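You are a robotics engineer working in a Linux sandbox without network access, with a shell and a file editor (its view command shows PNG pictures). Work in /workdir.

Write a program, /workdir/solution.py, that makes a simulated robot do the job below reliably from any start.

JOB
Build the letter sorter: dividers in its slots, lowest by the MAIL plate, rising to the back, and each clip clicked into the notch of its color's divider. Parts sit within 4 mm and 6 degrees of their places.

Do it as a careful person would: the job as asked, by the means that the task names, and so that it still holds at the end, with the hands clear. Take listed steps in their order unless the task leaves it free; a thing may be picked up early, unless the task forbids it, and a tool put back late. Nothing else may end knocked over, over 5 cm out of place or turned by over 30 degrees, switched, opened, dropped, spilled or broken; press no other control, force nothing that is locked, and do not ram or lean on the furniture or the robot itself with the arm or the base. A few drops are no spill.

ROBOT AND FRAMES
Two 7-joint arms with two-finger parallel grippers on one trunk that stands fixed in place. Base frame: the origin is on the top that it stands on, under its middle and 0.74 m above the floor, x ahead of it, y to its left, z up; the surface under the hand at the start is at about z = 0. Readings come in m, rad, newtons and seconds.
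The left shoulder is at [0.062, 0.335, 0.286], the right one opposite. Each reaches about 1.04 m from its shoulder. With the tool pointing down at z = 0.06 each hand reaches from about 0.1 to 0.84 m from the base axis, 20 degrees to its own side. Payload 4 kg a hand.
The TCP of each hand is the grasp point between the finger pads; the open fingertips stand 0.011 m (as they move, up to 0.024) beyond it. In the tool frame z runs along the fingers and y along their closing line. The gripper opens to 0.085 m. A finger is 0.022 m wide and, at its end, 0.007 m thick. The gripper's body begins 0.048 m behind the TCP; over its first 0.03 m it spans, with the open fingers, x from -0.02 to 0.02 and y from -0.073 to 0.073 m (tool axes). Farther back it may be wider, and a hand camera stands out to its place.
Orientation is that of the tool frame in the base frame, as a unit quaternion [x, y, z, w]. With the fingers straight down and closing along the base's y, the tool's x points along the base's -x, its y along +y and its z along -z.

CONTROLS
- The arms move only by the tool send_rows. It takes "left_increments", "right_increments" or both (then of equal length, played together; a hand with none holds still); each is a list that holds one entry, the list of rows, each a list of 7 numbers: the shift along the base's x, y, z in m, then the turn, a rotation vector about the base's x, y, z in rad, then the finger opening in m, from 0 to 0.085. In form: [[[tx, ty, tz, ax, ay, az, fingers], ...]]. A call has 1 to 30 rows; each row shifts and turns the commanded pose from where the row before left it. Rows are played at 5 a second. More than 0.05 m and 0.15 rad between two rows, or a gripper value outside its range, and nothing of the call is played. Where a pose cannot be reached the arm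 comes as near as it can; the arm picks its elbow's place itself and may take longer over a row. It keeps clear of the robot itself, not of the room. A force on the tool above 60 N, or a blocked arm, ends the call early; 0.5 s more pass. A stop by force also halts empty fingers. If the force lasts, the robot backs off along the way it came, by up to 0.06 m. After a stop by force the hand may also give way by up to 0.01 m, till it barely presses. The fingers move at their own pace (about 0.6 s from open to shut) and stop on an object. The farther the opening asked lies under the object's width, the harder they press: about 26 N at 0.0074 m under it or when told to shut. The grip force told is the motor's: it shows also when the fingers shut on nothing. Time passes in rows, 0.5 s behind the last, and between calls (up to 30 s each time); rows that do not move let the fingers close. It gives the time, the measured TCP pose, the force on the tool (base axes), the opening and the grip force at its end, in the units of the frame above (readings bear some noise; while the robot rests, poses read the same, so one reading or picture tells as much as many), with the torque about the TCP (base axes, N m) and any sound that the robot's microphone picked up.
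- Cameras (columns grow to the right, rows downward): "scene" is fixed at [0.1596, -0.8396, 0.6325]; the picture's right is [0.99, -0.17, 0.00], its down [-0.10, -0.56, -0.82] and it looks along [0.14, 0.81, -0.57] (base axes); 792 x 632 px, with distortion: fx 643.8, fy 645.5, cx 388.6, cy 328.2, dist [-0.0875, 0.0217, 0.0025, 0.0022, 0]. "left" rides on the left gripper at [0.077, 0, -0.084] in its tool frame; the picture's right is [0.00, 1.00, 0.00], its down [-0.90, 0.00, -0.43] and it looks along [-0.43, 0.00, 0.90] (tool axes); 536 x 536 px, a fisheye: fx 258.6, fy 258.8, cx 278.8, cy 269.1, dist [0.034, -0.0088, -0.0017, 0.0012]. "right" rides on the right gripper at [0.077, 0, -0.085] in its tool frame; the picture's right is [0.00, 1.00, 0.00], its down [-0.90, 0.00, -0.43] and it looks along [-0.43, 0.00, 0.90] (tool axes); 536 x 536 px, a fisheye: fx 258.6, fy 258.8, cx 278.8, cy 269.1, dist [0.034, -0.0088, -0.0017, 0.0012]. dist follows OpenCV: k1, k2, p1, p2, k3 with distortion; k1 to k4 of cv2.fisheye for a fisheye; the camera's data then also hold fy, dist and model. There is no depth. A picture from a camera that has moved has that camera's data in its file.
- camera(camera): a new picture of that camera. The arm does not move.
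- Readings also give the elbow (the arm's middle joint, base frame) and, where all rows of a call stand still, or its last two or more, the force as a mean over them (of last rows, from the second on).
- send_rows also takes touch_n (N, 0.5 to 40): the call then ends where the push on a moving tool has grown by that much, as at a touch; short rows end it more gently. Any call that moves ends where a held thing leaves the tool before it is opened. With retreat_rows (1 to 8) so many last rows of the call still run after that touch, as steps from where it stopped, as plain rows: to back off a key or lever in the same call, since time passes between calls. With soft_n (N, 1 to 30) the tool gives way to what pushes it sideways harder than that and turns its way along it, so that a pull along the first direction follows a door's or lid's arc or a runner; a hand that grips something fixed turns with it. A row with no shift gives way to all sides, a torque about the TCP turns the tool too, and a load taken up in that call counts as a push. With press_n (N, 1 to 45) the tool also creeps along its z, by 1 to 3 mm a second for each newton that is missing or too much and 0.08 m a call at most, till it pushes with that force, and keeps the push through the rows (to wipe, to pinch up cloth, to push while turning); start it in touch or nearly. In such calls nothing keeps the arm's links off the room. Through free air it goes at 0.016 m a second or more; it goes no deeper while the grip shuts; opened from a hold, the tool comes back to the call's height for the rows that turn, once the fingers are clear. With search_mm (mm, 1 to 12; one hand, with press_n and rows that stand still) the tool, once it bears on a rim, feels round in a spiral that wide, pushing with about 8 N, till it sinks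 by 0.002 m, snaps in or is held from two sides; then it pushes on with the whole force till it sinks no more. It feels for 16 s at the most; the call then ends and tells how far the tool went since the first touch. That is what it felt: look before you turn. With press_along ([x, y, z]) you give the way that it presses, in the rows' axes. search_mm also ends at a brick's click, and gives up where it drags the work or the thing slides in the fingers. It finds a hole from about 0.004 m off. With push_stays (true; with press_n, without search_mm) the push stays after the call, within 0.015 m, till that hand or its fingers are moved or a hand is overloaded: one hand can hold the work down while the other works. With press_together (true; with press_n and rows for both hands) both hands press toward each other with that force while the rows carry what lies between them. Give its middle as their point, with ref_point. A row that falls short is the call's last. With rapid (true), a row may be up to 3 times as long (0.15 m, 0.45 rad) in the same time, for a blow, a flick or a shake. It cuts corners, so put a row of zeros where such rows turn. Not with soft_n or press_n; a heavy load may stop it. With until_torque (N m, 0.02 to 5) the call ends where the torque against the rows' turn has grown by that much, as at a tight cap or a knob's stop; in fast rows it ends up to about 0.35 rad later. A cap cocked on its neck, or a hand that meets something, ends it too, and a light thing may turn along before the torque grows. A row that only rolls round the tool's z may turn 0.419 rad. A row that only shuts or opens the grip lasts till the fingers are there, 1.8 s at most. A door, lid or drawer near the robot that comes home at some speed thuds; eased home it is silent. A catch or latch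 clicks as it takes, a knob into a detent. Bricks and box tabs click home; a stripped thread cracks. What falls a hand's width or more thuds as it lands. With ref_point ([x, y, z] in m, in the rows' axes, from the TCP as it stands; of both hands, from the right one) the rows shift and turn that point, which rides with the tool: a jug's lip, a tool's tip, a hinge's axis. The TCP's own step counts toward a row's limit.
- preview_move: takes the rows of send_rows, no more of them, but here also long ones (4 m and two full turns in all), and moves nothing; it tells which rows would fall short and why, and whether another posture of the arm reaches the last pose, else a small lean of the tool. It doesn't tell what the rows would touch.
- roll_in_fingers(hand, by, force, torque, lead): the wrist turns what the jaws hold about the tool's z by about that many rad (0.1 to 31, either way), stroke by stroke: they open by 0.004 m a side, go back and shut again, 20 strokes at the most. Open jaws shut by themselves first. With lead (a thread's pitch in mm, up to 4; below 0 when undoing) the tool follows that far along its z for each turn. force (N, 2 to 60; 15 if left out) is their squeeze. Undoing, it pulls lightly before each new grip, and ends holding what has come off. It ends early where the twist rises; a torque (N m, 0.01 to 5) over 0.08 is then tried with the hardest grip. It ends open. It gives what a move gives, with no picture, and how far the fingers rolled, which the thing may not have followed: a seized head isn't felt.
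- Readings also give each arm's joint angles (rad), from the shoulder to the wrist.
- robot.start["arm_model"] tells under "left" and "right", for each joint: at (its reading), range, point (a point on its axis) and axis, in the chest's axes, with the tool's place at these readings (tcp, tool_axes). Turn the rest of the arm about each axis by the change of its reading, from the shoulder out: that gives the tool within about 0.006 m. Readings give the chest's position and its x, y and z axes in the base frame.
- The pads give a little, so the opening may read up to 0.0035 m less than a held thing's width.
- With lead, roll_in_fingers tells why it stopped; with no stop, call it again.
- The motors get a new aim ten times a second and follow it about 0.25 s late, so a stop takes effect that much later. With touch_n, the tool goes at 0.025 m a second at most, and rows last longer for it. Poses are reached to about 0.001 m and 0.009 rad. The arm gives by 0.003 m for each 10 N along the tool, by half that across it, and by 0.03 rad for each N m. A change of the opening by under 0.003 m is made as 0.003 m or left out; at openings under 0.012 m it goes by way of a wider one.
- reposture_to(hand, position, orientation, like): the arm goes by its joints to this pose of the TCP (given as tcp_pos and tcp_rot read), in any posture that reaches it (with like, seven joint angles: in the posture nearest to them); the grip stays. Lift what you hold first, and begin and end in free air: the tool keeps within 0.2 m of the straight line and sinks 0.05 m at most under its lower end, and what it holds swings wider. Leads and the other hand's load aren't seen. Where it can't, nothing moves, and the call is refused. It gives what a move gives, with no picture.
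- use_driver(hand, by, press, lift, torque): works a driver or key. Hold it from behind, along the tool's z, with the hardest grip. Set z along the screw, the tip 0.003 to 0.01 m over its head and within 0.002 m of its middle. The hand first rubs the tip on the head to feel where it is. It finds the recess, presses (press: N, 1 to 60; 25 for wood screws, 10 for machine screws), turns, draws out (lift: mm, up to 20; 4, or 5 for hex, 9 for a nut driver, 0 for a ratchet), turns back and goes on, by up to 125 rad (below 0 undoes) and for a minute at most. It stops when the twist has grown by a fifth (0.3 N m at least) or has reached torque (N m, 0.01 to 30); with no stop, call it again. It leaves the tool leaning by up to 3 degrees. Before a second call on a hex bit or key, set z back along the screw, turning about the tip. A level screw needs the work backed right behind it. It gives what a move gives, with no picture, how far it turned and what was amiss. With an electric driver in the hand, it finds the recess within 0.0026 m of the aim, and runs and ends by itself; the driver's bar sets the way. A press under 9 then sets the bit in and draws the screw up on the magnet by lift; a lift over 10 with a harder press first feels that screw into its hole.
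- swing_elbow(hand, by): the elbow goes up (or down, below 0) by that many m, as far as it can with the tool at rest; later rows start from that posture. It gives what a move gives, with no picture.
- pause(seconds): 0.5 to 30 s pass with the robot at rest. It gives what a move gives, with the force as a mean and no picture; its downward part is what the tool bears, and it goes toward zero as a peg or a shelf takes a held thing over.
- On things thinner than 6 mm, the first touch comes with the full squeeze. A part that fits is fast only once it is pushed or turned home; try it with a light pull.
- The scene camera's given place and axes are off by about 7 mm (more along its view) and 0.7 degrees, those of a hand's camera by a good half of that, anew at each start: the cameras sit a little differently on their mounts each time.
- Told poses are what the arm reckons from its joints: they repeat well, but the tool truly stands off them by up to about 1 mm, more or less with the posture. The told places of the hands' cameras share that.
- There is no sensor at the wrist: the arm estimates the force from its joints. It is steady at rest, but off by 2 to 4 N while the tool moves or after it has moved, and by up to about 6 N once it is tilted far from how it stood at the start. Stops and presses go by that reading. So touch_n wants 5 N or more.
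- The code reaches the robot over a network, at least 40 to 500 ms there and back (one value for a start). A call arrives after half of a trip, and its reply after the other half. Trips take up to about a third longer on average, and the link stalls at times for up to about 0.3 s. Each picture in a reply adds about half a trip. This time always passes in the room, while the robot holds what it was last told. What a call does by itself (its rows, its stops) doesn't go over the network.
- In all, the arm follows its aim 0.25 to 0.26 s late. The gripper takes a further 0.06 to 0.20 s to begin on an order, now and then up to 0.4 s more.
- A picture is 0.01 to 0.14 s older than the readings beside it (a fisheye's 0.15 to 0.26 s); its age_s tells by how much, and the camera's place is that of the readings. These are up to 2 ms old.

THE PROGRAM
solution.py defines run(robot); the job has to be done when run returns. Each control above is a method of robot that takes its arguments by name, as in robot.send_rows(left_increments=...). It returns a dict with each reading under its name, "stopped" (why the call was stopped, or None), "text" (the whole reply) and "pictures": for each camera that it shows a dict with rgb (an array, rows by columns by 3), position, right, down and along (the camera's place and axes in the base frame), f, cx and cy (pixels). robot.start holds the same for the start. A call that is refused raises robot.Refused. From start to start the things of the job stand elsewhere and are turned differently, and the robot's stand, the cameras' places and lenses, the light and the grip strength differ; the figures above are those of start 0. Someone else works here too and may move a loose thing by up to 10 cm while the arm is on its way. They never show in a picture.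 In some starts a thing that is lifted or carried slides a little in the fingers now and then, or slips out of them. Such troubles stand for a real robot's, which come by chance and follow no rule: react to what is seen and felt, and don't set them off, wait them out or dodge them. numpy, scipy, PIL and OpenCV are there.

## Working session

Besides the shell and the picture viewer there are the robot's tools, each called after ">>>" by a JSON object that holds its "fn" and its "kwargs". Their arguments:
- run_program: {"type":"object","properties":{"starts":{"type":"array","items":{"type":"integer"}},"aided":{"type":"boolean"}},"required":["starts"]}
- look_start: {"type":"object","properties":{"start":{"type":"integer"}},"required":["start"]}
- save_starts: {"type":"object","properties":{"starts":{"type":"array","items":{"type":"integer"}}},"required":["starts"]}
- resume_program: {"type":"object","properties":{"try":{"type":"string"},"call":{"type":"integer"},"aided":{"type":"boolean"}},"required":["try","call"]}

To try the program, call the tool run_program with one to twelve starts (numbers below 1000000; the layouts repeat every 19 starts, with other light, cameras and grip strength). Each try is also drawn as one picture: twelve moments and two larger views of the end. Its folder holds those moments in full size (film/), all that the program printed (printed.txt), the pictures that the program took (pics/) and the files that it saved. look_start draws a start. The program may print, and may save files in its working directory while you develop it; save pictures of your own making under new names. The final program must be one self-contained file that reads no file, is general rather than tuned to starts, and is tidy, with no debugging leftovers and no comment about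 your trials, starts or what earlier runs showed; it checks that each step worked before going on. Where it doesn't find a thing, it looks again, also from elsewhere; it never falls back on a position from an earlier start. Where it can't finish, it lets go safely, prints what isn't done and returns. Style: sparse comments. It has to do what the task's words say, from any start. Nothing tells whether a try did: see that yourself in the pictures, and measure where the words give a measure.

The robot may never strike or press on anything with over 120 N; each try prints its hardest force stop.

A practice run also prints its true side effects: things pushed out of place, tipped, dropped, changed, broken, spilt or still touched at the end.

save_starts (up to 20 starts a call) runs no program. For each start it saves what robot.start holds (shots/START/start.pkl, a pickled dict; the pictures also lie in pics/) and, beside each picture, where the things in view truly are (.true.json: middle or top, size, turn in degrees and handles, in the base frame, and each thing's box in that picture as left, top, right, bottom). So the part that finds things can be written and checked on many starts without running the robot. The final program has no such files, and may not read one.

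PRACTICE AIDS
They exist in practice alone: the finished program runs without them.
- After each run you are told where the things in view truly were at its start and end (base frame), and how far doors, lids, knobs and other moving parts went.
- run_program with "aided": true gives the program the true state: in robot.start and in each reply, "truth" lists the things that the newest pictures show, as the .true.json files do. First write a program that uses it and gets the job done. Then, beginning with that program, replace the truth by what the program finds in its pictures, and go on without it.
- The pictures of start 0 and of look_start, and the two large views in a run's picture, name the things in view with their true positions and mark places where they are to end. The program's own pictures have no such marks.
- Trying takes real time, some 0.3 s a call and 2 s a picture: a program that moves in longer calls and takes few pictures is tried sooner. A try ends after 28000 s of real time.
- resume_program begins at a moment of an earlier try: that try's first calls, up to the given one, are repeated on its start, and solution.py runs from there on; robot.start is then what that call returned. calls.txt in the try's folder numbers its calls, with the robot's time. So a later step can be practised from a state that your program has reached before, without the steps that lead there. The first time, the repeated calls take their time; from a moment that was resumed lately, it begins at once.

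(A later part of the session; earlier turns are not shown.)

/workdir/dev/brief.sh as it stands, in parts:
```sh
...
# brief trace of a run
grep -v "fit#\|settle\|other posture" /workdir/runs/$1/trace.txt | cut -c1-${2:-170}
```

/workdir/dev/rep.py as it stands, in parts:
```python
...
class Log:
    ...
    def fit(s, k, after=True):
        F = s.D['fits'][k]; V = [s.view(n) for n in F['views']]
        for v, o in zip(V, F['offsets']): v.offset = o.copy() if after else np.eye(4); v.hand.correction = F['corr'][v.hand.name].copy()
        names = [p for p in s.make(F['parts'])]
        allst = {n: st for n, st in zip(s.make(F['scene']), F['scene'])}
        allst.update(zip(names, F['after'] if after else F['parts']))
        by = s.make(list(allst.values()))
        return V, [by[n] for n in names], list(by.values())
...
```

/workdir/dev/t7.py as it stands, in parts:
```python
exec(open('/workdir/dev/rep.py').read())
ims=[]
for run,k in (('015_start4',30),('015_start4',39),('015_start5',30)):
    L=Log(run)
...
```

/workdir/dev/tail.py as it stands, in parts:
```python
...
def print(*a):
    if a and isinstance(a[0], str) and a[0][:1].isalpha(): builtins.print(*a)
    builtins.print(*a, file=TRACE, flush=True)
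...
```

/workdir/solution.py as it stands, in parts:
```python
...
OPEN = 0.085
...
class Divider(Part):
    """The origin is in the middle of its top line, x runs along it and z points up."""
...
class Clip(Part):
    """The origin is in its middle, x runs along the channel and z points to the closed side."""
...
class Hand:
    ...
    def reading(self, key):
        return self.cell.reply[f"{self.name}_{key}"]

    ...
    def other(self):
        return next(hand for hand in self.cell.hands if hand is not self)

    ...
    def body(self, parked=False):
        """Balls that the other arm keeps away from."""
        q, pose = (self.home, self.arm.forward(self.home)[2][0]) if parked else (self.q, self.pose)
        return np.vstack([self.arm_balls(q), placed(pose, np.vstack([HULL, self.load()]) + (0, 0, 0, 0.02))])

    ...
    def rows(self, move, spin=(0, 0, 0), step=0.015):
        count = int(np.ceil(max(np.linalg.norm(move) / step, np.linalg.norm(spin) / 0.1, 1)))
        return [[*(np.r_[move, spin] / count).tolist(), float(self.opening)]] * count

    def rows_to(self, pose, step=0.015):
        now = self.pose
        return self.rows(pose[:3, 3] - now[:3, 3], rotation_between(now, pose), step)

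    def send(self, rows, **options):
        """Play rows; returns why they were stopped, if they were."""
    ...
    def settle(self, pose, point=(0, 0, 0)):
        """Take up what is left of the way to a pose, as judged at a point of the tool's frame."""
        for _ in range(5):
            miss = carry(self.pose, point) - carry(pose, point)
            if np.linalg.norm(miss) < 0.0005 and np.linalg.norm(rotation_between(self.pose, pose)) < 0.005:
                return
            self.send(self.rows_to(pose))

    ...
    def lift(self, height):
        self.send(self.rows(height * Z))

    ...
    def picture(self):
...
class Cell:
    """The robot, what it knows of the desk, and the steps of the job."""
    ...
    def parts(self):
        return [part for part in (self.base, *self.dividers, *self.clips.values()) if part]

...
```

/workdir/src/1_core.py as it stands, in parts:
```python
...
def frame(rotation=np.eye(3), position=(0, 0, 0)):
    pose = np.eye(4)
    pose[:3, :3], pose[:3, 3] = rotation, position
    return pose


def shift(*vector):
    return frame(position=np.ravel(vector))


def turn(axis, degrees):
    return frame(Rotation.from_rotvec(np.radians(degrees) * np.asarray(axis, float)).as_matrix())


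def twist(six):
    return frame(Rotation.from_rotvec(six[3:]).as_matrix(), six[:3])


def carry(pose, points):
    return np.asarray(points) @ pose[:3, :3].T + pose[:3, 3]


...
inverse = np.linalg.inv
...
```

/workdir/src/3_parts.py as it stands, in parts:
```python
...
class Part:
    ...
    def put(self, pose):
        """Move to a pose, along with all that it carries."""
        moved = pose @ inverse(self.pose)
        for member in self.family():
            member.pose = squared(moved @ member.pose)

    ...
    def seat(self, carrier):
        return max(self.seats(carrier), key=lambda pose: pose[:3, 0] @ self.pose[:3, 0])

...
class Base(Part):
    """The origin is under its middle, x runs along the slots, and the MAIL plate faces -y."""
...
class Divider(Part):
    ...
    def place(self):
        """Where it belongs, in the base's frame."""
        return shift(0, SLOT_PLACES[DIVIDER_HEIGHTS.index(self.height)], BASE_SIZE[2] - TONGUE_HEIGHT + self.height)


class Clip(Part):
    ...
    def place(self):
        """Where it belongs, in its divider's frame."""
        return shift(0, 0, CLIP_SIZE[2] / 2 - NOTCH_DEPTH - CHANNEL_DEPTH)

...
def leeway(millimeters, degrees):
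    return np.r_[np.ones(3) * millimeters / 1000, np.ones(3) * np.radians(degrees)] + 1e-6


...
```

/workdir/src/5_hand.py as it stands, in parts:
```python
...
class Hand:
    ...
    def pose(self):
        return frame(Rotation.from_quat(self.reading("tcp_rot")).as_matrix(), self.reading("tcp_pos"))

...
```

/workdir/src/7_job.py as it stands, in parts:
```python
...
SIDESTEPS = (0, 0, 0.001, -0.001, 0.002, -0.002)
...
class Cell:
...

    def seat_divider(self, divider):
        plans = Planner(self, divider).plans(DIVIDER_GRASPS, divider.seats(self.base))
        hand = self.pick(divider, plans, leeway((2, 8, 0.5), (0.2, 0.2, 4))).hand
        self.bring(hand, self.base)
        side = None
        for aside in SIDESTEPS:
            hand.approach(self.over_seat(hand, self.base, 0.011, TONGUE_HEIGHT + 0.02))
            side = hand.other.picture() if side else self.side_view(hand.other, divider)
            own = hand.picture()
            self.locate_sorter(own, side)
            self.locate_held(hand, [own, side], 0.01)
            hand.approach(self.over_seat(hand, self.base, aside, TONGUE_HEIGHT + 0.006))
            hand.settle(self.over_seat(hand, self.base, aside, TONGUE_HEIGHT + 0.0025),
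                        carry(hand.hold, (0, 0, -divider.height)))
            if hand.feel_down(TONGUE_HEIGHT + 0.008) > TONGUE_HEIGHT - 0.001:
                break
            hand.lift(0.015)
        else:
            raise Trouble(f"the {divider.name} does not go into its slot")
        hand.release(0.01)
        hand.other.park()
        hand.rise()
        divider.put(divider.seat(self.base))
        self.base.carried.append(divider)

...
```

View /workdir/tmp/a.png

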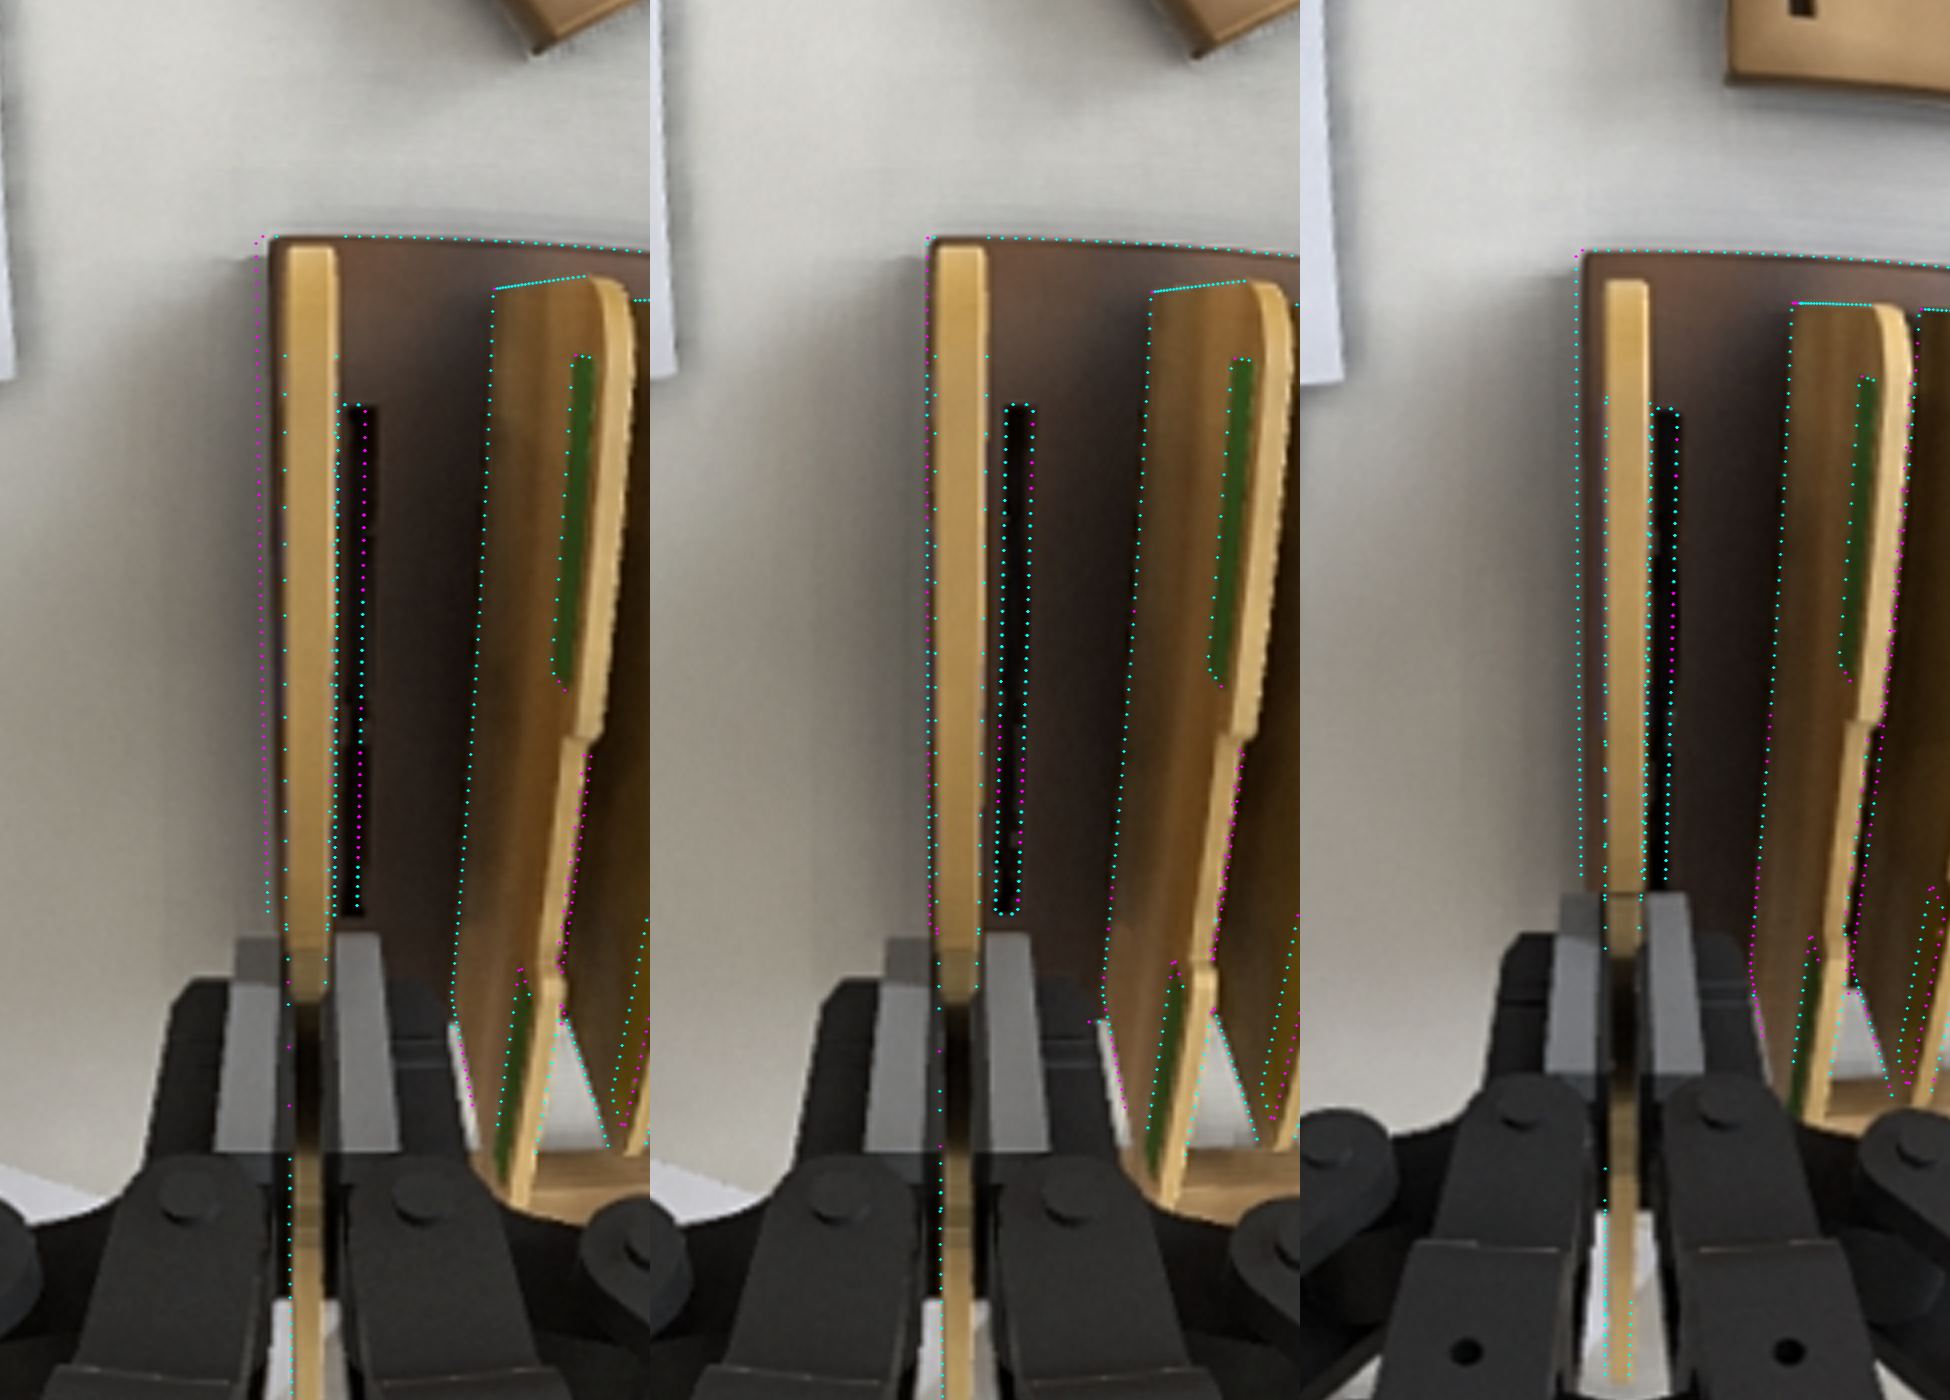

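```bash
cd /workdir/dev; cat > t9.py <<'EOF'
exec(open('/workdir/dev/rep.py').read())
import re
for run,(bx,by) in {'015_start1':(.212,.09),'015_start2':(.212,.19),'015_start3':(.262,.04),'015_start4':(.262,.19),'015_start5':(.262,.04),'015_start6':(.262,.14)}.items():
    L=Log(run); lines=open(L.dir+'/trace.txt').read().split('\n'); n=0; best=None
    for i,l in enumerate(lines):
        if 'seat_divider' in l: n=0
        m=re.match(r'\s+fit#(\d+) \[\d+, \d+\] \w+ divider ([\d.]+)',l)
        if m and (best is None or float(m[2])>best[1]): best=(int(m[1]),float(m[2]))
        if 'feel' in l and 'of 23' in l:
            res=np.array(eval(lines[i-1].split('settle')[1])); depth=float(l.split()[1])
            V,P,S=L.fit(best[0]); best=None; d=P[0]; base=[p for p in S if p.name=='base'][0]; own=V[0]
            hold=inverse(own.tool)@d.pose
            T=shift(SIDESTEPS[n]*base.pose[:3,1]+0.0175*Z)@d.seat(base)@inverse(hold)@twist(np.r_[res[:3]/1000,np.radians(res[3:])]); n+=1
            ends=np.array([(-.06,0,-d.height),(.06,0,-d.height)])
            def off(B,H): return carry(inverse(B@d.place()),carry(T@H,ends))[:,1]*1000
            ideal=hold.copy(); ideal[1,3]=0
            s=np.sign(hold[1,1]); ideal=frame(Rotation.align_vectors([[0,s,0]],[hold[:3,1]])[0].as_matrix())@ideal; ideal[1,3]=0
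            TB=shift(bx,by,0)@turn(Z,-90)
            b2=Base(TB.copy()); b2.carried=base.carried
            for c in b2.carried: c.put(c.seat(b2))
            S2=[b2,*b2.carried,d]
            sh=fit([own],[b2],S2,{b2:leeway((3,3,0.1),(0,0,0.3))},4,['slot'])
            print(run[-1],d.color[0],own.hand.name[0],'%5.1f'%depth,'OK ' if depth>14 else 'jam','prog',off(base.pose,hold),'ideal hold',off(base.pose,ideal),'true base',off(TB,ideal),'slot',off(b2.pose,ideal),'%.2f'%sh[0],'along %.1f'%(carry(inverse(TB),carry(T@hold,ends)).mean(0)[0]*1000))
EOF
python t9.py
```

```text
1 r l  17.4 OK  prog [0.05 0.26] ideal hold [1.35 1.13] true base [0.49 0.63] slot [1.24 0.61] 0.93 along -0.1
1 y r   3.7 jam prog [0.47 0.9 ] ideal hold [-0.33 -0.58] true base [0.65 0.35] slot [-0.25 -0.6 ] 0.94 along 0.9
1 y r  12.3 jam prog [ 0.13 -0.14] ideal hold [-0.67 -1.89] true base [ 0.29 -1.01] slot [-0.57 -1.95] 0.93 along 1.1
1 y r   3.3 jam prog [0.41 0.32] ideal hold [-0.43 -1.56] true base [ 0.45 -0.78] slot [-0.35 -1.66] 0.94 along 0.2
1 y r   6.8 jam prog [-0.28 -0.03] ideal hold [-1.12 -2.17] true base [ 0.03 -1.12] slot [-1.01 -2.25] 0.93 along 2.0
1 y r   2.5 jam prog [1.62 1.83] ideal hold [ 0.79 -0.2 ] true base [1.77 0.72] slot [ 0.89 -0.37] 0.94 along 0.1
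1 y r   1.4 jam prog [-2.   -1.92] ideal hold [-2.76 -3.8 ] true base [-1.69 -2.7 ] slot [-2.68 -3.94] 0.93 along 1.5
2 r r  16.4 OK  prog [0.24 0.24] ideal hold [-0.27 -1.17] true base [1.06 0.75] slot [-0.71 -1.29] 0.97 along -0.2
2 y l   4.4 jam prog [ 0.37 -0.29] ideal hold [0.09 0.13] true base [1.17 0.38] slot [0.15 0.01] 0.87 along -0.2
2 y l   5.0 jam prog [-0.16 -0.27] ideal hold [-0.59  0.12] true base [0.45 0.23] slot [-0.46 -0.02] 0.88 along -1.5
2 y l   3.9 jam prog [-0.27 -0.11] ideal hold [-0.75  0.23] true base [0.73 0.58] slot [-0.47  0.  ] 0.86 along -2.1
2 y l  18.2 OK  prog [-1.15 -1.27] ideal hold [-1.71 -0.95] true base [-0.25 -0.54] slot [-1.45 -1.13] 0.90 along -1.2
2 g r   4.3 jam prog [0.4  0.27] ideal hold [-0.88 -1.28] true base [0.04 0.25] slot [-1.23 -1.21] 0.91 along -1.0
2 g r   4.1 jam prog [-0.9  -0.62] ideal hold [-2.2  -2.42] true base [-0.9  -0.78] slot [-2.48 -2.36] 0.90 along -0.3
2 g r   4.9 jam prog [1.53 1.06] ideal hold [ 0.3  -0.77] true base [1.56 0.65] slot [ 0.27 -0.71] 0.93 along 0.4
2 g r   3.1 jam prog [-0.72 -1.  ] ideal hold [-1.82 -2.86] true base [-0.8  -1.55] slot [-2.03 -2.91] 0.84 along 1.0
2 g r  17.2 OK  prog [1.8 1.6] ideal hold [ 0.76 -0.24] true base [1.78 0.82] slot [ 0.61 -0.23] 0.94 along 0.8
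2 b r   5.4 jam prog [0.85 0.23] ideal hold [-0.11 -1.23] true base [2.19 1.8 ] slot [-0.86 -1.33] 0.64 along -0.5
2 b r   3.3 jam prog [0.05 0.05] ideal hold [-1.12 -1.44] true base [0.13 0.47] slot [-1.26 -1.22] 0.81 along -0.5
2 b r   2.6 jam prog [0.74 0.74] ideal hold [-0.38 -0.69] true base [2.11 2.48] slot [-1.83 -1.38] 0.80 along 0.6
2 b r   5.8 jam prog [-0.46 -0.46] ideal hold [-1.55 -1.82] true base [0.53 0.8 ] slot [-1.05 -1.02] 0.78 along -0.9
2 b r   2.6 jam prog [2.02 2.02] ideal hold [0.93 0.72] true base [3.07 3.39] slot [0.5  1.01] 0.67 along -0.1
2 b r   1.8 jam prog [-2.55 -2.76] ideal hold [-3.61 -3.91] true base [-2.39 -2.09] slot [-3.72 -3.79] 0.81 along -0.1
2 b r  17.5 OK  prog [ 0.03 -0.18] ideal hold [-0.56 -1.78] true base [1.27 1.02] slot [-1.34 -1.76] 0.50 along -0.4
3 r l  17.6 OK  prog [0.52 0.31] ideal hold [1.5  1.34] true base [0.95 0.94] slot [1.39 0.96] 0.92 along 0.2
3 y r  17.3 OK  prog [0.63 0.42] ideal hold [-0.36 -0.03] true base [0.56 0.71] slot [-0.39 -0.03] 0.92 along 0.6
3 g r  16.7 OK  prog [0.45 0.45] ideal hold [-0.11 -0.27] true base [0.91 0.64] slot [-0.04 -0.35] 0.92 along 0.2
3 b r   4.6 jam prog [0.3  0.09] ideal hold [1.04 0.53] true base [2.36 1.25] slot [1.14 0.29] 0.89 along 0.4
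3 b r   2.9 jam prog [-0.31 -0.31] ideal hold [0.38 0.21] true base [2.36 1.55] slot [0.83 0.04] 0.79 along 0.9
3 b r   4.0 jam prog [1.3  0.05] ideal hold [1.88 0.51] true base [4.35 2.26] slot [2.45 0.42] 0.82 along -0.1
3 b r  19.3 OK  prog [-2.   -2.21] ideal hold [-1.44 -1.79] true base [ 0.81 -0.21] slot [-2.55 -3.36] 0.56 along -0.1
4 r r  17.0 OK  prog [ 0.28 -0.14] ideal hold [-1.03 -1.23] true base [-0.91 -1.33] slot [-1.11 -1.44] 0.95 along 1.0
4 y l   4.5 jam prog [0.5  0.33] ideal hold [0.76 0.47] true base [0.96 1.03] slot [0.78 0.56] 0.90 along 0.7
4 y l  16.8 OK  prog [-0.1  -0.27] ideal hold [-0.01 -0.19] true base [0.48 0.58] slot [ 0.15 -0.01] 0.88 along 0.0
4 g l  16.8 OK  prog [0.47 0.72] ideal hold [0.43 0.54] true base [1.14 1.33] slot [0.48 0.54] 0.79 along 0.2
4 b r   3.5 jam prog [-0.36 -0.16] ideal hold [0.71 0.19] true base [2.62 1.98] slot [ 0.45 -0.19] 0.69 along 0.1
4 b r   3.1 jam prog [0.74 0.74] ideal hold [1.91 1.15] true base [2.31 1.38] slot [1.94 1.27] 0.87 along -1.7
4 b r   2.1 jam prog [0.44 0.23] ideal hold [1.41 0.55] true base [1.39 0.48] slot [-2.15 -2.94] 0.52 along -0.3
4 b r   4.8 jam prog [-1.25 -1.25] ideal hold [-0.37 -1.01] true base [-0.2  -1.04] slot [-1.45 -2.41] 0.38 along -0.2
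4 b r   2.6 jam prog [3.46 3.46] ideal hold [4.26 3.63] true base [4.49 3.54] slot [4.22 3.5 ] 0.82 along -1.3
4 b r  18.0 OK  prog [-2.58 -2.58] ideal hold [-1.92 -2.51] true base [ 0.14 -0.65] slot [-2.31 -2.99] 0.63 along -0.5
5 r l  17.3 OK  prog [0.71 0.71] ideal hold [1.18 1.68] true base [-0.12  0.51] slot [1.06 1.41] 0.93 along 1.1
5 y r   4.7 jam prog [0.54 0.74] ideal hold [0.65 0.7 ] true base [1.04 1.13] slot [0.55 0.69] 0.93 along -0.1
5 y r  17.0 OK  prog [0.59 0.38] ideal hold [0.32 0.34] true base [0.3  0.32] slot [0.26 0.34] 0.93 along 1.7
5 g r  18.3 OK  prog [ 0.07 -0.35] ideal hold [-0.24 -0.44] true base [ 0.05 -0.19] slot [-0.23 -0.47] 0.94 along 0.3
5 b l   4.7 jam prog [-0.71 -0.29] ideal hold [0.26 0.39] true base [0.77 0.53] slot [0.31 0.19] 0.84 along 0.8
5 b l   4.2 jam prog [1. 1.] ideal hold [1.92 1.72] true base [1.37 0.76] slot [-0.36 -1.02] 0.25 along 0.8
5 b l   3.5 jam prog [1.2 1.2] ideal hold [2.05 1.75] true base [3.1  2.43] slot [1.42 1.18] 0.66 along 1.1
5 b l   4.1 jam prog [-1.41 -1.2 ] ideal hold [-0.63 -0.71] true base [1.19 0.57] slot [-0.73 -0.9 ] 0.69 along 1.6
5 b l   3.2 jam prog [3.1  2.89] ideal hold [3.85 3.44] true base [3.59 2.81] slot [4.15 3.46] 0.71 along 0.3
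5 b l  18.5 OK  prog [-2.42 -2.63] ideal hold [-1.75 -2.19] true base [-1.1  -1.88] slot [-2.15 -2.63] 0.66 along -0.2
6 r r  16.6 OK  prog [0.04 0.04] ideal hold [-0.19 -0.58] true base [-1.03 -1.19] slot [-0.4  -0.68] 0.98 along -0.8
6 y r  16.1 OK  prog [-0.94 -0.03] ideal hold [-0.55 -0.06] true base [-1.   -0.08] slot [-0.72 -0.2 ] 0.97 along -0.9
6 g r   3.7 jam prog [ 0.49 -0.45] ideal hold [1.2  0.11] true base [ 0.24 -0.39] slot [0.98 0.1 ] 0.85 along -1.1
6 g r   4.0 jam prog [-0.08 -0.  ] ideal hold [0.71 0.58] true base [-0.24  0.24] slot [0.58 0.58] 0.86 along -1.0
6 b l   4.4 jam prog [-0.15  0.06] ideal hold [0.57 0.77] true base [0.34 0.05] slot [0.81 0.58] 0.86 along -0.0
6 b l  17.0 OK  prog [0.43 1.25] ideal hold [1.1  1.89] true base [0.85 1.45] slot [1.2  1.68] 0.91 along -0.6
```

```bash
cd /workdir/dev; cat x_common.py | head -60; awk '$2>=425 && $2<=450' ../runs/015_start4/calls.txt | tr '\n' ';'; grep -h "" ../runs/012_start0/printed.txt | head -30 | cut -c1-250
```

```text
import pickle, time
np.set_printoptions(precision=4,suppress=True,linewidth=200)
class Cell:
    def __init__(s,robot):
        s.robot=robot; s.reply=robot.start; s.hands=[]; s.obs=[]; s.T={'letter sorter base':{'centre': [0.212, 0.09, 0.012], 'size': [0.19, 0.122, 0.024], 'yaw': -90.0, 'tilt': 0, 'foot_top_z': [0.0, 0.024]}}
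    def note(s,r): s.prev=s.reply; s.reply=r
    def boxes(s,but=None): return [(shift(t['centre'])@turn(Z,t['yaw']),t['size']) for n,t in s.T.items() if ('divider' in n or 'base' in n) and n!=getattr(but,'name',None)]+[(shift(.39,-.36,.07),(.1,.1,.15))]
    def truth(s,cam='scene'):
        r=s.robot.camera(camera=cam)
        s.T.update({t['name']:t for t in r['truth']}); return r
class Load:
    def __init__(s,name,b): s.name=name; s.b=np.array(b)
    def balls(s,hold): return s.b
def goto(h,poses,rise=0.0,opening=None):
    q,cost=h.postures(np.array(poses),h.tool_balls(opening),[],rise=rise,near=h.q)
    k=cost.argmin(); assert np.isfinite(cost[k]),'no posture'
    assert h.travel(q[k]),'no way'
    return poses[k]
def rep(h,tag):
    r=h.cell.reply
    print(tag,'p',np.array(h.reading('tcp_pos')),'F',np.array(h.reading('wrist_force')),'M',np.array(h.reading('moment')),'w',h.width,h.reading('gripper_force'),r['stopped'],r.get('sound',''))
def tr(c,name):
    t=c.T[name]; print('   ',name,t['centre'],t['yaw'],t['tilt'],t['foot_top_z'])
def settle(h,pose):
    h.move_to(pose); h.move_to(pose)
def resume(robot):
    c=Cell(robot)
    pics={n:robot.camera(camera=n)['pictures'][n] for n in('left','right')}
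    r=robot.pause(seconds=0.5); robot.start=dict(robot.start,**{k:v for k,v in r.items() if k!='pictures'},pictures=pics) ; c.reply=robot.start
    c.hands=[Hand('right',c),Hand('left',c)]
    for h in c.hands: h.opening=h.width
    return c
218 425.8 s pause;219 425.9 s camera;220 427.8 s send_rows;221 428.6 s send_rows;222 429.5 s send_rows;223 430.3 s send_rows;224 431.1 s send_rows;225 432.0 s send_rows;226 433.4 s send_rows;227 434.2 s send_rows;228 435.4 s send_rows;229 436.5 s pause;230 436.6 s camera;231 437.8 s pause;232 437.9 s camera;233 439.7 s send_rows;234 440.5 s send_rows;235 441.3 s send_rows;236 442.1 s send_rows;237 442.9 s send_rows;238 443.7 s send_rows;239 445.1 s send_rows;240 445.9 s send_rows;241 447.0 s send_rows;242 448.1 s pause;243 448.2 s camera;244 449.4 s pause;245 449.5 s camera;[[ 0.829  -0.      0.5592  0.252 ]
 [ 0.5592  0.     -0.829  -0.286 ]
 [ 0.      1.      0.      0.007 ]
 [ 0.      0.      0.      1.    ]]
[array([-0.3954,  0.5862, -0.7071]), array([-0.3954,  0.5862, -0.7071])]
grip p [ 0.2595 -0.2967  0.0266] F [0.  1.  0.6] M [-0.06 -0.21  0.24] w 0.04 20.5 None 
    red label clip [0.252, -0.286, 0.106] 34.0 90 [0.1, 0.113]
[   inf    inf    inf    inf    inf    inf    inf    inf    inf    inf 0.2719 0.255 ]
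stood p [ 0.3257 -0.228   0.0257] F [0.2 1.3 0.1] M [-0.23  0.15  0.  ] w 0.04 20.2 stopped in row 4 (right hand): the force on the tool changed by as much as was asked; the commanded pose now lies on the row's line, as far along as the tool got 
    red label clip [0.316, -0.245, 0.013] -30.0 0 [0.0, 0.025]
grip p [ 0.3158 -0.2447  0.0342] F [0.6 0.  7.9] M [0.39 0.57 0.03] w 0.0135 25.9 None 
    red label clip [0.316, -0.246, 0.163] -30.0 1 [0.15, 0.176]
over p [0.1712 0.0894 0.1114] F [-0.5 -0.5  0.9] M [ 0.07 -0.29  0.11] w 0.0135 25.6 None 
    red label clip [0.171, 0.09, 0.09] -90.0 0 [0.078, 0.103]
touch p [0.1711 0.0899 0.0946] F [ 0.6 -0.7  0.6] M [ 0.12 -0.03  0.02] w 0.0135 25.5 stopped in row 9 (right hand): the force on the tool changed by as much as was asked; the commanded pose now lies on the row's line, as far along as the tool got 
    red label clip [0.171, 0.091, 0.073] -90.0 0 [0.061, 0.086]
press 8 p [0.1712 0.0903 0.0942] F [ 0.  -2.7  7.4] M [ 0.26 -0.09  0.06] w 0.0135 25.8 None 

    red label clip [0.171, 0.091, 0.073] -90.0 0 [0.06, 0.086]
press 12 p [0.171  0.0903 0.0938] F [ 0.1 -3.3 11.7] M [ 0.33 -0.06  0.07] w 0.0135 26.0 None 
1.0]]
    red label clip [0.171, 0.091, 0.073] -90.0 1 [0.06, 0.085]
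press 16 p [0.1708 0.0892 0.0893] F [-0.2 -4.4 14.3] M [-0.17  0.09  0.22] w 0.0135 25.9 None 
1.0]]
heard: snap
    red label clip [0.171, 0.09, 0.069] -90.0 1 [0.056, 0.082]
press 20 p [0.1709 0.0893 0.0892] F [-0.5 -5.6 18.5] M [-0.13  0.1   0.24] w 0.0135 25.8 None 
.0001, 1.0]]
    red label clip [0.171, 0.09, 0.069] -90.0 1 [0.056, 0.082]
press 25 p [0.171  0.0896 0.0888] F [-1.  -8.1 24.9] M [-0.05  0.15  0.21] w 0.0135 25.4 None 
```

```bash
cd /workdir/dev; cat > mkres.py <<'EOF'
# usage: mkres.py RUN FIT HAND|- body.py   -> solution.py that restores the state of that fit
import sys, base64, subprocess
exec(open('/workdir/dev/rep.py').read())
L=Log(sys.argv[1]); V,P,S=L.fit(int(sys.argv[2]))
st=dict(L.D['start']); st['pictures']={n:{k:v for k,v in p.items() if k!='rgb'} for n,p in st['pictures'].items()}
last={v['hand']:v for v in L.D['views'][:max(v.n for v in V)+1]}
state=dict(start=st,parts=[(type(p).__name__,getattr(p,'color',None),getattr(p,'height',None),p.pose.tolist(),[c.name for c in p.carried]) for p in S],
  corr={n:v['corr'].tolist() for n,v in last.items()},mounts={n:np.array(v['mounts']).tolist() for n,v in last.items()},
  held=None if sys.argv[3]=='-' else (sys.argv[3],P[0].name,(inverse(V[0].tool)@P[0].pose).tolist()))
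def plain(x):
    if isinstance(x,dict): return {k:plain(v) for k,v in x.items()}
    if isinstance(x,(list,tuple,np.ndarray)): return [plain(v) for v in x]
    return x.item() if hasattr(x,'item') else x
code='\nSTATE=%r\n'%plain(state)+'''
def restore(robot):
    robot.start=STATE['start']; c=Cell(robot); c.reply=robot.pause(seconds=0.5); by={}
    for kind,color,height,pose,carried in STATE['parts']:
        pose=np.array(pose); p=Base(pose) if kind=='Base' else Divider(color,height,pose) if kind=='Divider' else Clip(color,pose); p.names=carried; by[p.name]=p
    for p in by.values(): p.carried=[by[n] for n in p.names]
    c.base=by['base']; c.front=-c.base.pose[:3,1]; c.dividers=sorted([p for p in by.values() if isinstance(p,Divider)],key=lambda d:d.height); c.clips={p.color:p for p in by.values() if isinstance(p,Clip)}
    for h in c.hands:
        h.correction=np.array(STATE['corr'][h.name]); h.mounts=list(np.array(STATE['mounts'][h.name])); h.opening=OPEN if h.width>0.08 else h.width
        if STATE['held'] and STATE['held'][0]==h.name:
            h.held=by[STATE['held'][1]]; h.hold=np.array(STATE['held'][2]); h.opening=0.0; h.span=h.width; h.origin=h.pose
    return c
'''
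src=''.join(open(f).read() for f in sorted(glob.glob('/workdir/src/*.py')))+open('/workdir/dev/tail.py').read()
open('/workdir/solution.py','w').write(src+code+open(sys.argv[4]).read())
EOF
cat > e1.py <<'EOF'
def _run(robot):
    c=restore(robot); h=c.hands[0]; d=h.held
    s=np.sign(h.hold[1,1]); ideal=frame(Rotation.align_vectors([[0,s,0]],[h.hold[:3,1]])[0].as_matrix())@h.hold; ideal[1,3]=0; h.hold=ideal
    c.base.put(shift(.262,.19,c.base.pose[2,3])@turn(Z,-90)); B=c.base.pose
    ends=np.array([(-.06,0,-d.height),(.06,0,-d.height)])
    def where(tag):
        e=carry(inverse(B@d.place()),carry(h.pose@h.hold,ends))*1000; e=e[np.argsort(e[:,0])]
        print('  ',tag,'lat',e[:,1].round(1),'along %.1f'%e[:,0].mean(),'above rim',(e[:,2]+113-15).round(1),h.reading('wrist_force'),h.reading('moment'),(c.reply['stopped'] or '')[:30])
    def goal(lat,along,up,tilt=0):
        d.put(h.pose@h.hold); P=d.seat(c.base)
        return shift(B[:3,:3]@(along/1000,lat/1000,0.015+up/1000))@P@inverse(h.hold)
    tip=carry(h.hold,(0,0,-d.height))
    for lat,along in [(0,0),(0,0),(0,0),(-1,0),(-1,0),(1,0),(-2,0),(2,0),(-.5,1),(-.5,-1),(-.5,2),(-.5,-2),(-.5,3),(-.5,-3)]:
        print('  try',lat,along)
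        h.send(h.rows_to(goal(lat,along,6))); h.settle(goal(lat,along,2.5),tip); where('before')
        h.send(h.rows(-0.012*Z,step=0.003),touch_n=6); where('after ')
        h.lift(0.012)
    print('  jitter'); h.send(h.rows_to(goal(0,0,30))); where('top')
    for k in range(10): h.lift(-0.0025); where('step')
    for lat,along in [(2.5,0),(-3,0),(2,2),(-2,-3)]:
        print('  search',lat,along)
        h.send(h.rows_to(goal(lat,along,6))); h.settle(goal(lat,along,2.5),tip)
        h.send(h.rows(-0.006*Z,step=0.002),touch_n=6); where('touch ')
        t=c.reply['t']; h.send(h.rows((0,0,0))*2,press_n=8,search_mm=5,press_along=[0,0,-1]); where('after %.0f s'%(c.reply['t']-t)); print('   ',[l for l in c.reply['text'].split('\n') if not l.startswith(('left','right_tcp','right_j','right_e','chest','t:'))])
        e=carry(inverse(B@d.place()),carry(h.pose@h.hold,ends))[:,2].mean()+0.098
        h.lift(0.008-e)
        own,side=h.picture(),h.other.picture(); fit([own,side],[d],c.parts(),{d:leeway((8,0,8),(0,10,0))},14); h.hold=inverse(own.tool)@d.pose
EOF
python mkres.py 015_start4 33 right e1.py
```

```text
(no output)
```

>>> {"fn": "resume_program", "kwargs": {"try": "015_start4", "call": 232}}

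```text
start 4: the program ran to its end; ended at 612 s after 161 calls; force stops 0; side effects: ls divider blue is still touched; picture: runs/016_start4/film.png
truly, at the start (base frame, m): red striped divider middle [0.248, -0.053, 0.038], turned -55.0 degrees; yellow striped divider middle [0.211, 0.434, 0.046], turned -94.0 degrees; green striped divider middle [0.271, 0.43, 0.054], turned -94.0 degrees; blue striped divider middle [0.297, -0.018, 0.062], turned -55.0 degrees; red label clip middle [0.312, -0.175, 0.007], turned 168.0 degrees; yellow label clip middle [0.221, -0.286, 0.007], turned -97.0 degrees; green label clip middle [0.333, -0.232, 0.007], turned 91.0 degrees; blue label clip middle [0.247, -0.217, 0.007], turned 160.0 degrees; teal marker cap middle [0.447, -0.228, 0.117], turned -164.0 degrees; button of the rear black pen middle [0.467, -0.234, 0.121], slid to -0.0 (shut 0.0, open 0.006); green highlighter cap middle [0.411, -0.245, 0.107], turned -163.0 degrees; button of the blue pen middle [0.473, -0.274, 0.121], slid to -0.0 (shut 0.0, open 0.006); button of the front black pen middle [0.402, -0.279, 0.127], slid to -0.0 (shut 0.0, open 0.006); button of the side black pen middle [0.447, -0.297, 0.12], slid to -0.0 (shut 0.0, open 0.006); black pen middle [0.419, -0.254, 0.063], turned 170.0 degrees; black pen middle [0.447, -0.264, 0.06], turned 144.0 degrees
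truly, at the end (base frame, m): red striped divider middle [0.22, 0.19, 0.042], turned 90.0 degrees; yellow striped divider middle [0.248, 0.19, 0.05], turned 90.0 degrees; green striped divider middle [0.276, 0.19, 0.058], turned 90.0 degrees; blue striped divider middle [0.3, 0.204, 0.083], turned -89.0 degrees; red label clip middle [0.312, -0.175, 0.007], turned 168.0 degrees; yellow label clip middle [0.221, -0.286, 0.007], turned -97.0 degrees; green label clip middle [0.333, -0.232, 0.007], turned 91.0 degrees; blue label clip middle [0.247, -0.217, 0.007], turned 160.0 degrees; letter sorter base middle [0.262, 0.19, 0.012], turned -90.0 degrees; stapled clinic bill middle [0.565, 0.243, 0.002], turned 76.0 degrees; folded receipt middle [0.598, 0.261, 0.022], turned 0.0 degrees; water bill envelope middle [0.596, 0.255, 0.021], turned 1.0 degrees; note sheet middle [0.38, 0.437, 0.0], its own corners [[0.331, 0.513, 0.0], [0.291, 0.421, 0.0], [0.428, 0.361, 0.0], [0.469, 0.453, 0.0]], 100% lying open; folded reminder middle [0.608, 0.26, 0.025], turned -1.0 degrees; stapled lease middle [0.583, 0.247, 0.003], turned 90.0 degrees; rent notice envelope middle [0.607, 0.284, 0.015], turned 0.0 degrees
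truly, parts that move: button of the rear black pen slides from 0 (shut) to 6 (open) mm: -0 at the start, -0 to -0 on the way, -0 at the end; button of the blue pen slides from 0 (shut) to 6 (open) mm: -0 at the start, -0 to -0 on the way, -0 at the end; button of the front black pen slides from 0 (shut) to 6 (open) mm: -0 at the start, -0 to -0 on the way, -0 at the end; button of the side black pen slides from 0 (shut) to 6 (open) mm: -0 at the start, -0 to -0 on the way, -0 at the end
cpu 1.52354546
```

```bash
cd /workdir; grep -v "settle" runs/016_start4/trace.txt | cut -c1-330
```

```text
  try 0 0
   before lat [-0.5 -0.8] along 0.5 above rim [2.5 3.2] [-0.6, -1.0, -1.3] [0.19, -0.1, -0.05] 
   after  lat [-0.1 -0.4] along 1.0 above rim [-10.1  -9.4] [0.0, -0.6, -2.9] [0.22, -0.13, 0.0] 
  try 0 0
   before lat [0.5 0.8] along -0.2 above rim [2.5 2.3] [-0.9, -0.8, -1.9] [0.14, -0.11, 0.02] 
   after  lat [0.1 0.4] along 0.1 above rim [-10.   -9.9] [0.0, -0.2, -1.2] [-0.01, 0.15, 0.02] 
  try 0 0
   before lat [-0.1  0.1] along -0.4 above rim [2.4 2.4] [-1.1, -1.5, -2.2] [0.3, -0.04, 0.04] 
   after  lat [0.  0.2] along -0.0 above rim [-9.5 -9.2] [0.2, 0.4, -1.9] [-0.26, -0.09, 0.16] 
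  try -1 0
   before lat [-1.5 -1.3] along 0.9 above rim [2.4 2.4] [-0.2, 0.6, -1.7] [-0.24, -0.01, -0.1] 
   after  lat [-0.9 -0.7] along 0.4 above rim [-10.4 -10.4] [0.6, -0.9, -2.6] [0.07, 0.06, -0.02] 
  try -1 0
   before lat [-1.  -0.8] along -0.1 above rim [2. 2.] [0.4, -0.7, -1.9] [0.16, 0.01, -0.08] 
   after  lat [-0.9 -0.7] along 0.2 above rim [-3. -3.] [-0.5, -0.2, -2.0] [-0.09, -0.19, -0.11] stopped in row 4 (right hand):
  try 1 0
   before lat [2.  1.3] along -0.1 above rim [2.8 2.6] [0.2, -0.2, -2.0] [0.05, -0.03, -0.03] 
   after  lat [1.9 1.2] along -0.2 above rim [-0.4 -0.6] [0.0, -1.7, -1.8] [0.28, 0.04, 0.02] stopped in row 3 (right hand):
  try -2 0
   before lat [-2.2 -2.8] along -0.5 above rim [2.6 2.6] [-0.3, -1.1, -2.2] [0.08, -0.04, -0.1] 
   after  lat [-1.  -1.4] along 0.8 above rim [-9.8 -9.5] [1.8, 0.3, -2.4] [-0.08, -0.13, 0.04] 
  try 2 0
   before lat [1.6 1.9] along -0.3 above rim [2.6 2.7] [-1.1, -0.9, -3.2] [0.05, -0.13, 0.12] 
   after  lat [2.1 2.4] along -0.5 above rim [-0.5 -0.5] [0.5, -0.3, -0.3] [-0.01, 0.2, 0.04] stopped in row 4 (right hand):
  try -0.5 1
   before lat [-0.9 -0.6] along 1.1 above rim [2.5 2.6] [0.4, -1.8, -1.4] [0.25, 0.09, 0.03] 
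   after  lat [-0.6 -0.3] along 0.6 above rim [ -9.5 -10.6] [0.3, -0.8, -0.8] [0.01, -0.03, -0.08] 
  try -0.5 -1
   before lat [-0.8 -0.5] along -1.9 above rim [3.1 2.2] [0.9, 0.0, -1.9] [0.0, 0.07, -0.05] 
   after  lat [-0.6 -0.3] along -1.4 above rim [-1.  -1.5] [-0.7, -1.7, -1.3] [0.08, -0.12, -0.04] stopped in row 4 (right hand):
  try -0.5 2
   before lat [0.5 0.8] along 2.2 above rim [3.  3.3] [-0.1, -0.5, -1.0] [-0.01, 0.05, -0.03] 
   after  lat [0.3 0.6] along 0.9 above rim [-8.6 -9.1] [-0.4, 2.7, -2.7] [0.2, 0.03, -0.04] 
  try -0.5 -2
   before lat [-0.8 -0.5] along -1.6 above rim [2.1 2.4] [-0.5, -0.7, -3.2] [0.06, -0.01, -0.04] 
   after  lat [-0.9 -0.5] along -1.2 above rim [-1.1 -0.8] [0.6, -0.5, -1.2] [-0.03, 0.18, 0.01] stopped in row 4 (right hand):
  try -0.5 3
   before lat [-0.1  0.2] along 2.8 above rim [2.6 2.4] [0.5, 0.0, -2.1] [0.02, 0.1, 0.01] 
   after  lat [-0.5 -0.1] along 0.6 above rim [-8.6 -9.3] [-0.4, 1.2, 0.5] [0.4, -0.08, 0.02] 
  try -0.5 -3
   before lat [-0.6 -0.9] along -3.1 above rim [3.1 2.8] [-1.4, 0.3, -0.5] [-0.09, -0.2, -0.05] 
   after  lat [-0.3 -0.6] along -3.7 above rim [-0.6 -1.7] [-0.1, -1.6, -1.0] [0.18, -0.02, -0.06] stopped in row 4 (right hand):
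  jitter
   top lat [0.5 0.1] along 0.4 above rim [30.3 30.4] [-0.6, -0.1, -2.2] [0.0, -0.04, -0.2] 
   step lat [0.4 0. ] along -0.4 above rim [27.3 27.4] [-2.2, -0.9, -1.7] [-0.02, -0.29, -0.14] 
   step lat [0.6 0.2] along -0.4 above rim [25.  25.1] [-0.7, 1.1, -1.0] [-0.2, -0.06, -0.09] 
   step lat [0.5 0.1] along -0.5 above rim [22.4 22.5] [-0.6, 0.6, -2.2] [-0.14, -0.11, -0.05] 
   step lat [0.4 0. ] along -0.5 above rim [20.1 20.2] [-0.8, 1.5, -2.1] [-0.26, -0.09, -0.03] 
   step lat [0.5 0.1] along -0.3 above rim [17.7 17.8] [-1.3, 1.1, -2.5] [-0.19, -0.11, -0.01] 
   step lat [0.4 0. ] along -0.3 above rim [15.3 15.4] [0.0, 0.7, -2.5] [-0.2, 0.05, -0.01] 
   step lat [0.4 0. ] along -0.7 above rim [12.9 13. ] [-1.3, -0.3, -2.3] [-0.01, -0.16, 0.02] 
   step lat [0.4 0. ] along -0.5 above rim [10.1 10.2] [-0.7, -0.9, -1.4] [0.11, -0.05, -0.03] 
   step lat [ 0.2 -0.2] along -0.7 above rim [7.8 7.9] [-1.0, 0.5, -0.7] [-0.06, -0.17, -0.05] 
   step lat [0.5 0.1] along -0.6 above rim [5.3 5.4] [0.2, 0.3, -1.0] [-0.08, 0.0, -0.03] 
  search 2.5 0
   touch  lat [2.1 2.1] along 0.0 above rim [-0.8 -0.7] [0.5, -1.3, 3.8] [0.08, 0.24, 0.1] 
   after 6 s lat [0.  0.2] along 0.4 above rim [-15.8 -15.7] [-0.4, -0.5, -0.1] [-0.04, 0.1, 0.0] stopped in row 2 (right hand):
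    ['right_wrist_force: [-0.4, -0.5, -0.1]', 'right_mean force: [0.17, -1.74, 5.11]', 'right_moment: [-0.04, 0.1, 0.0]', 'right_gripper_width: 0.0041', 'right_gripper_force: 39.4', "right joints allow a turn about the tool's z of: [0.873, -6.283]", 'the right tool went since the first touch: [-0.0031, -0.0005, -0.0151]', 'stopp
      fit#0 [0, 1] blue divider 0.69 [0.0, 0.0, 2.5, 0.0, -0.3, -0.0]
  search -3 0
   touch  lat [-2.6 -2.2] along -0.6 above rim [2.1 2.3] [-1.0, -0.4, -0.4] [0.19, -0.16, -0.03] stopped in row 3 (right hand):
   after 5 s lat [ 0.2 -0.2] along 0.8 above rim [-13.3 -13.5] [-0.8, 0.0, 1.6] [-0.01, -0.05, -0.05] stopped in row 2 (right hand):
    ['right_wrist_force: [-0.8, 0.0, 1.6]', 'right_mean force: [-0.89, -0.46, 3.69]', 'right_moment: [-0.01, -0.05, -0.05]', 'right_gripper_width: 0.0041', 'right_gripper_force: 40.1', "right joints allow a turn about the tool's z of: [0.873, -6.283]", 'the right tool went since the first touch: [0.0022, -0.0015, -0.0151]', 'sto
      fit#1 [2, 3] blue divider 0.69 [-0.1, 0.0, 0.0, 0.0, -0.1, -0.0]
  search 2 2
   touch  lat [2.1 2.8] along 1.4 above rim [1.9 1.6] [0.9, -0.4, -1.7] [0.03, 0.14, -0.06] stopped in row 3 (right hand):
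   after 7 s lat [ 0.1 -0.2] along 0.0 above rim [-13.  -13.5] [0.3, -0.6, -0.8] [-0.03, 0.17, -0.01] stopped in row 2 (right hand):
    ['right_wrist_force: [0.3, -0.6, -0.8]', 'right_mean force: [0.03, -1.67, 4.85]', 'right_moment: [-0.03, 0.17, -0.01]', 'right_gripper_width: 0.0041', 'right_gripper_force: 40.0', "right joints allow a turn about the tool's z of: [0.873, -6.283]", 'the right tool went since the first touch: [-0.0025, 0.001, -0.015]', 'stoppe
      fit#2 [4, 5] blue divider 0.70 [0.0, 0.0, 0.2, -0.0, -0.0, -0.0]
  search -2 -3
   touch  lat [-2.3 -2.3] along -3.2 above rim [2.  2.2] [-0.8, -2.2, -0.1] [0.34, -0.11, -0.09] stopped in row 3 (right hand):
   after 17 s lat [-3.1 -2.1] along -7.1 above rim [-4.4 -3.6] [0.9, -5.4, 6.4] [-0.07, -0.45, -0.07] 
    ['right_wrist_force: [0.9, -5.4, 6.4]', 'right_mean force: [-0.11, -1.54, 6.05]', 'right_moment: [-0.07, -0.45, -0.07]', 'right_gripper_width: 0.0041', 'right_gripper_force: 40.3', "right joints allow a turn about the tool's z of: [0.873, -6.283]", 'the right tool went since the first touch: [-0.0027, 0.0045, -0.0056]']
      fit#3 [6, 7] blue divider 0.58 [-2.1, 0.0, 1.0, -0.0, -5.9, 0.0]
cpu 1.52354546
```

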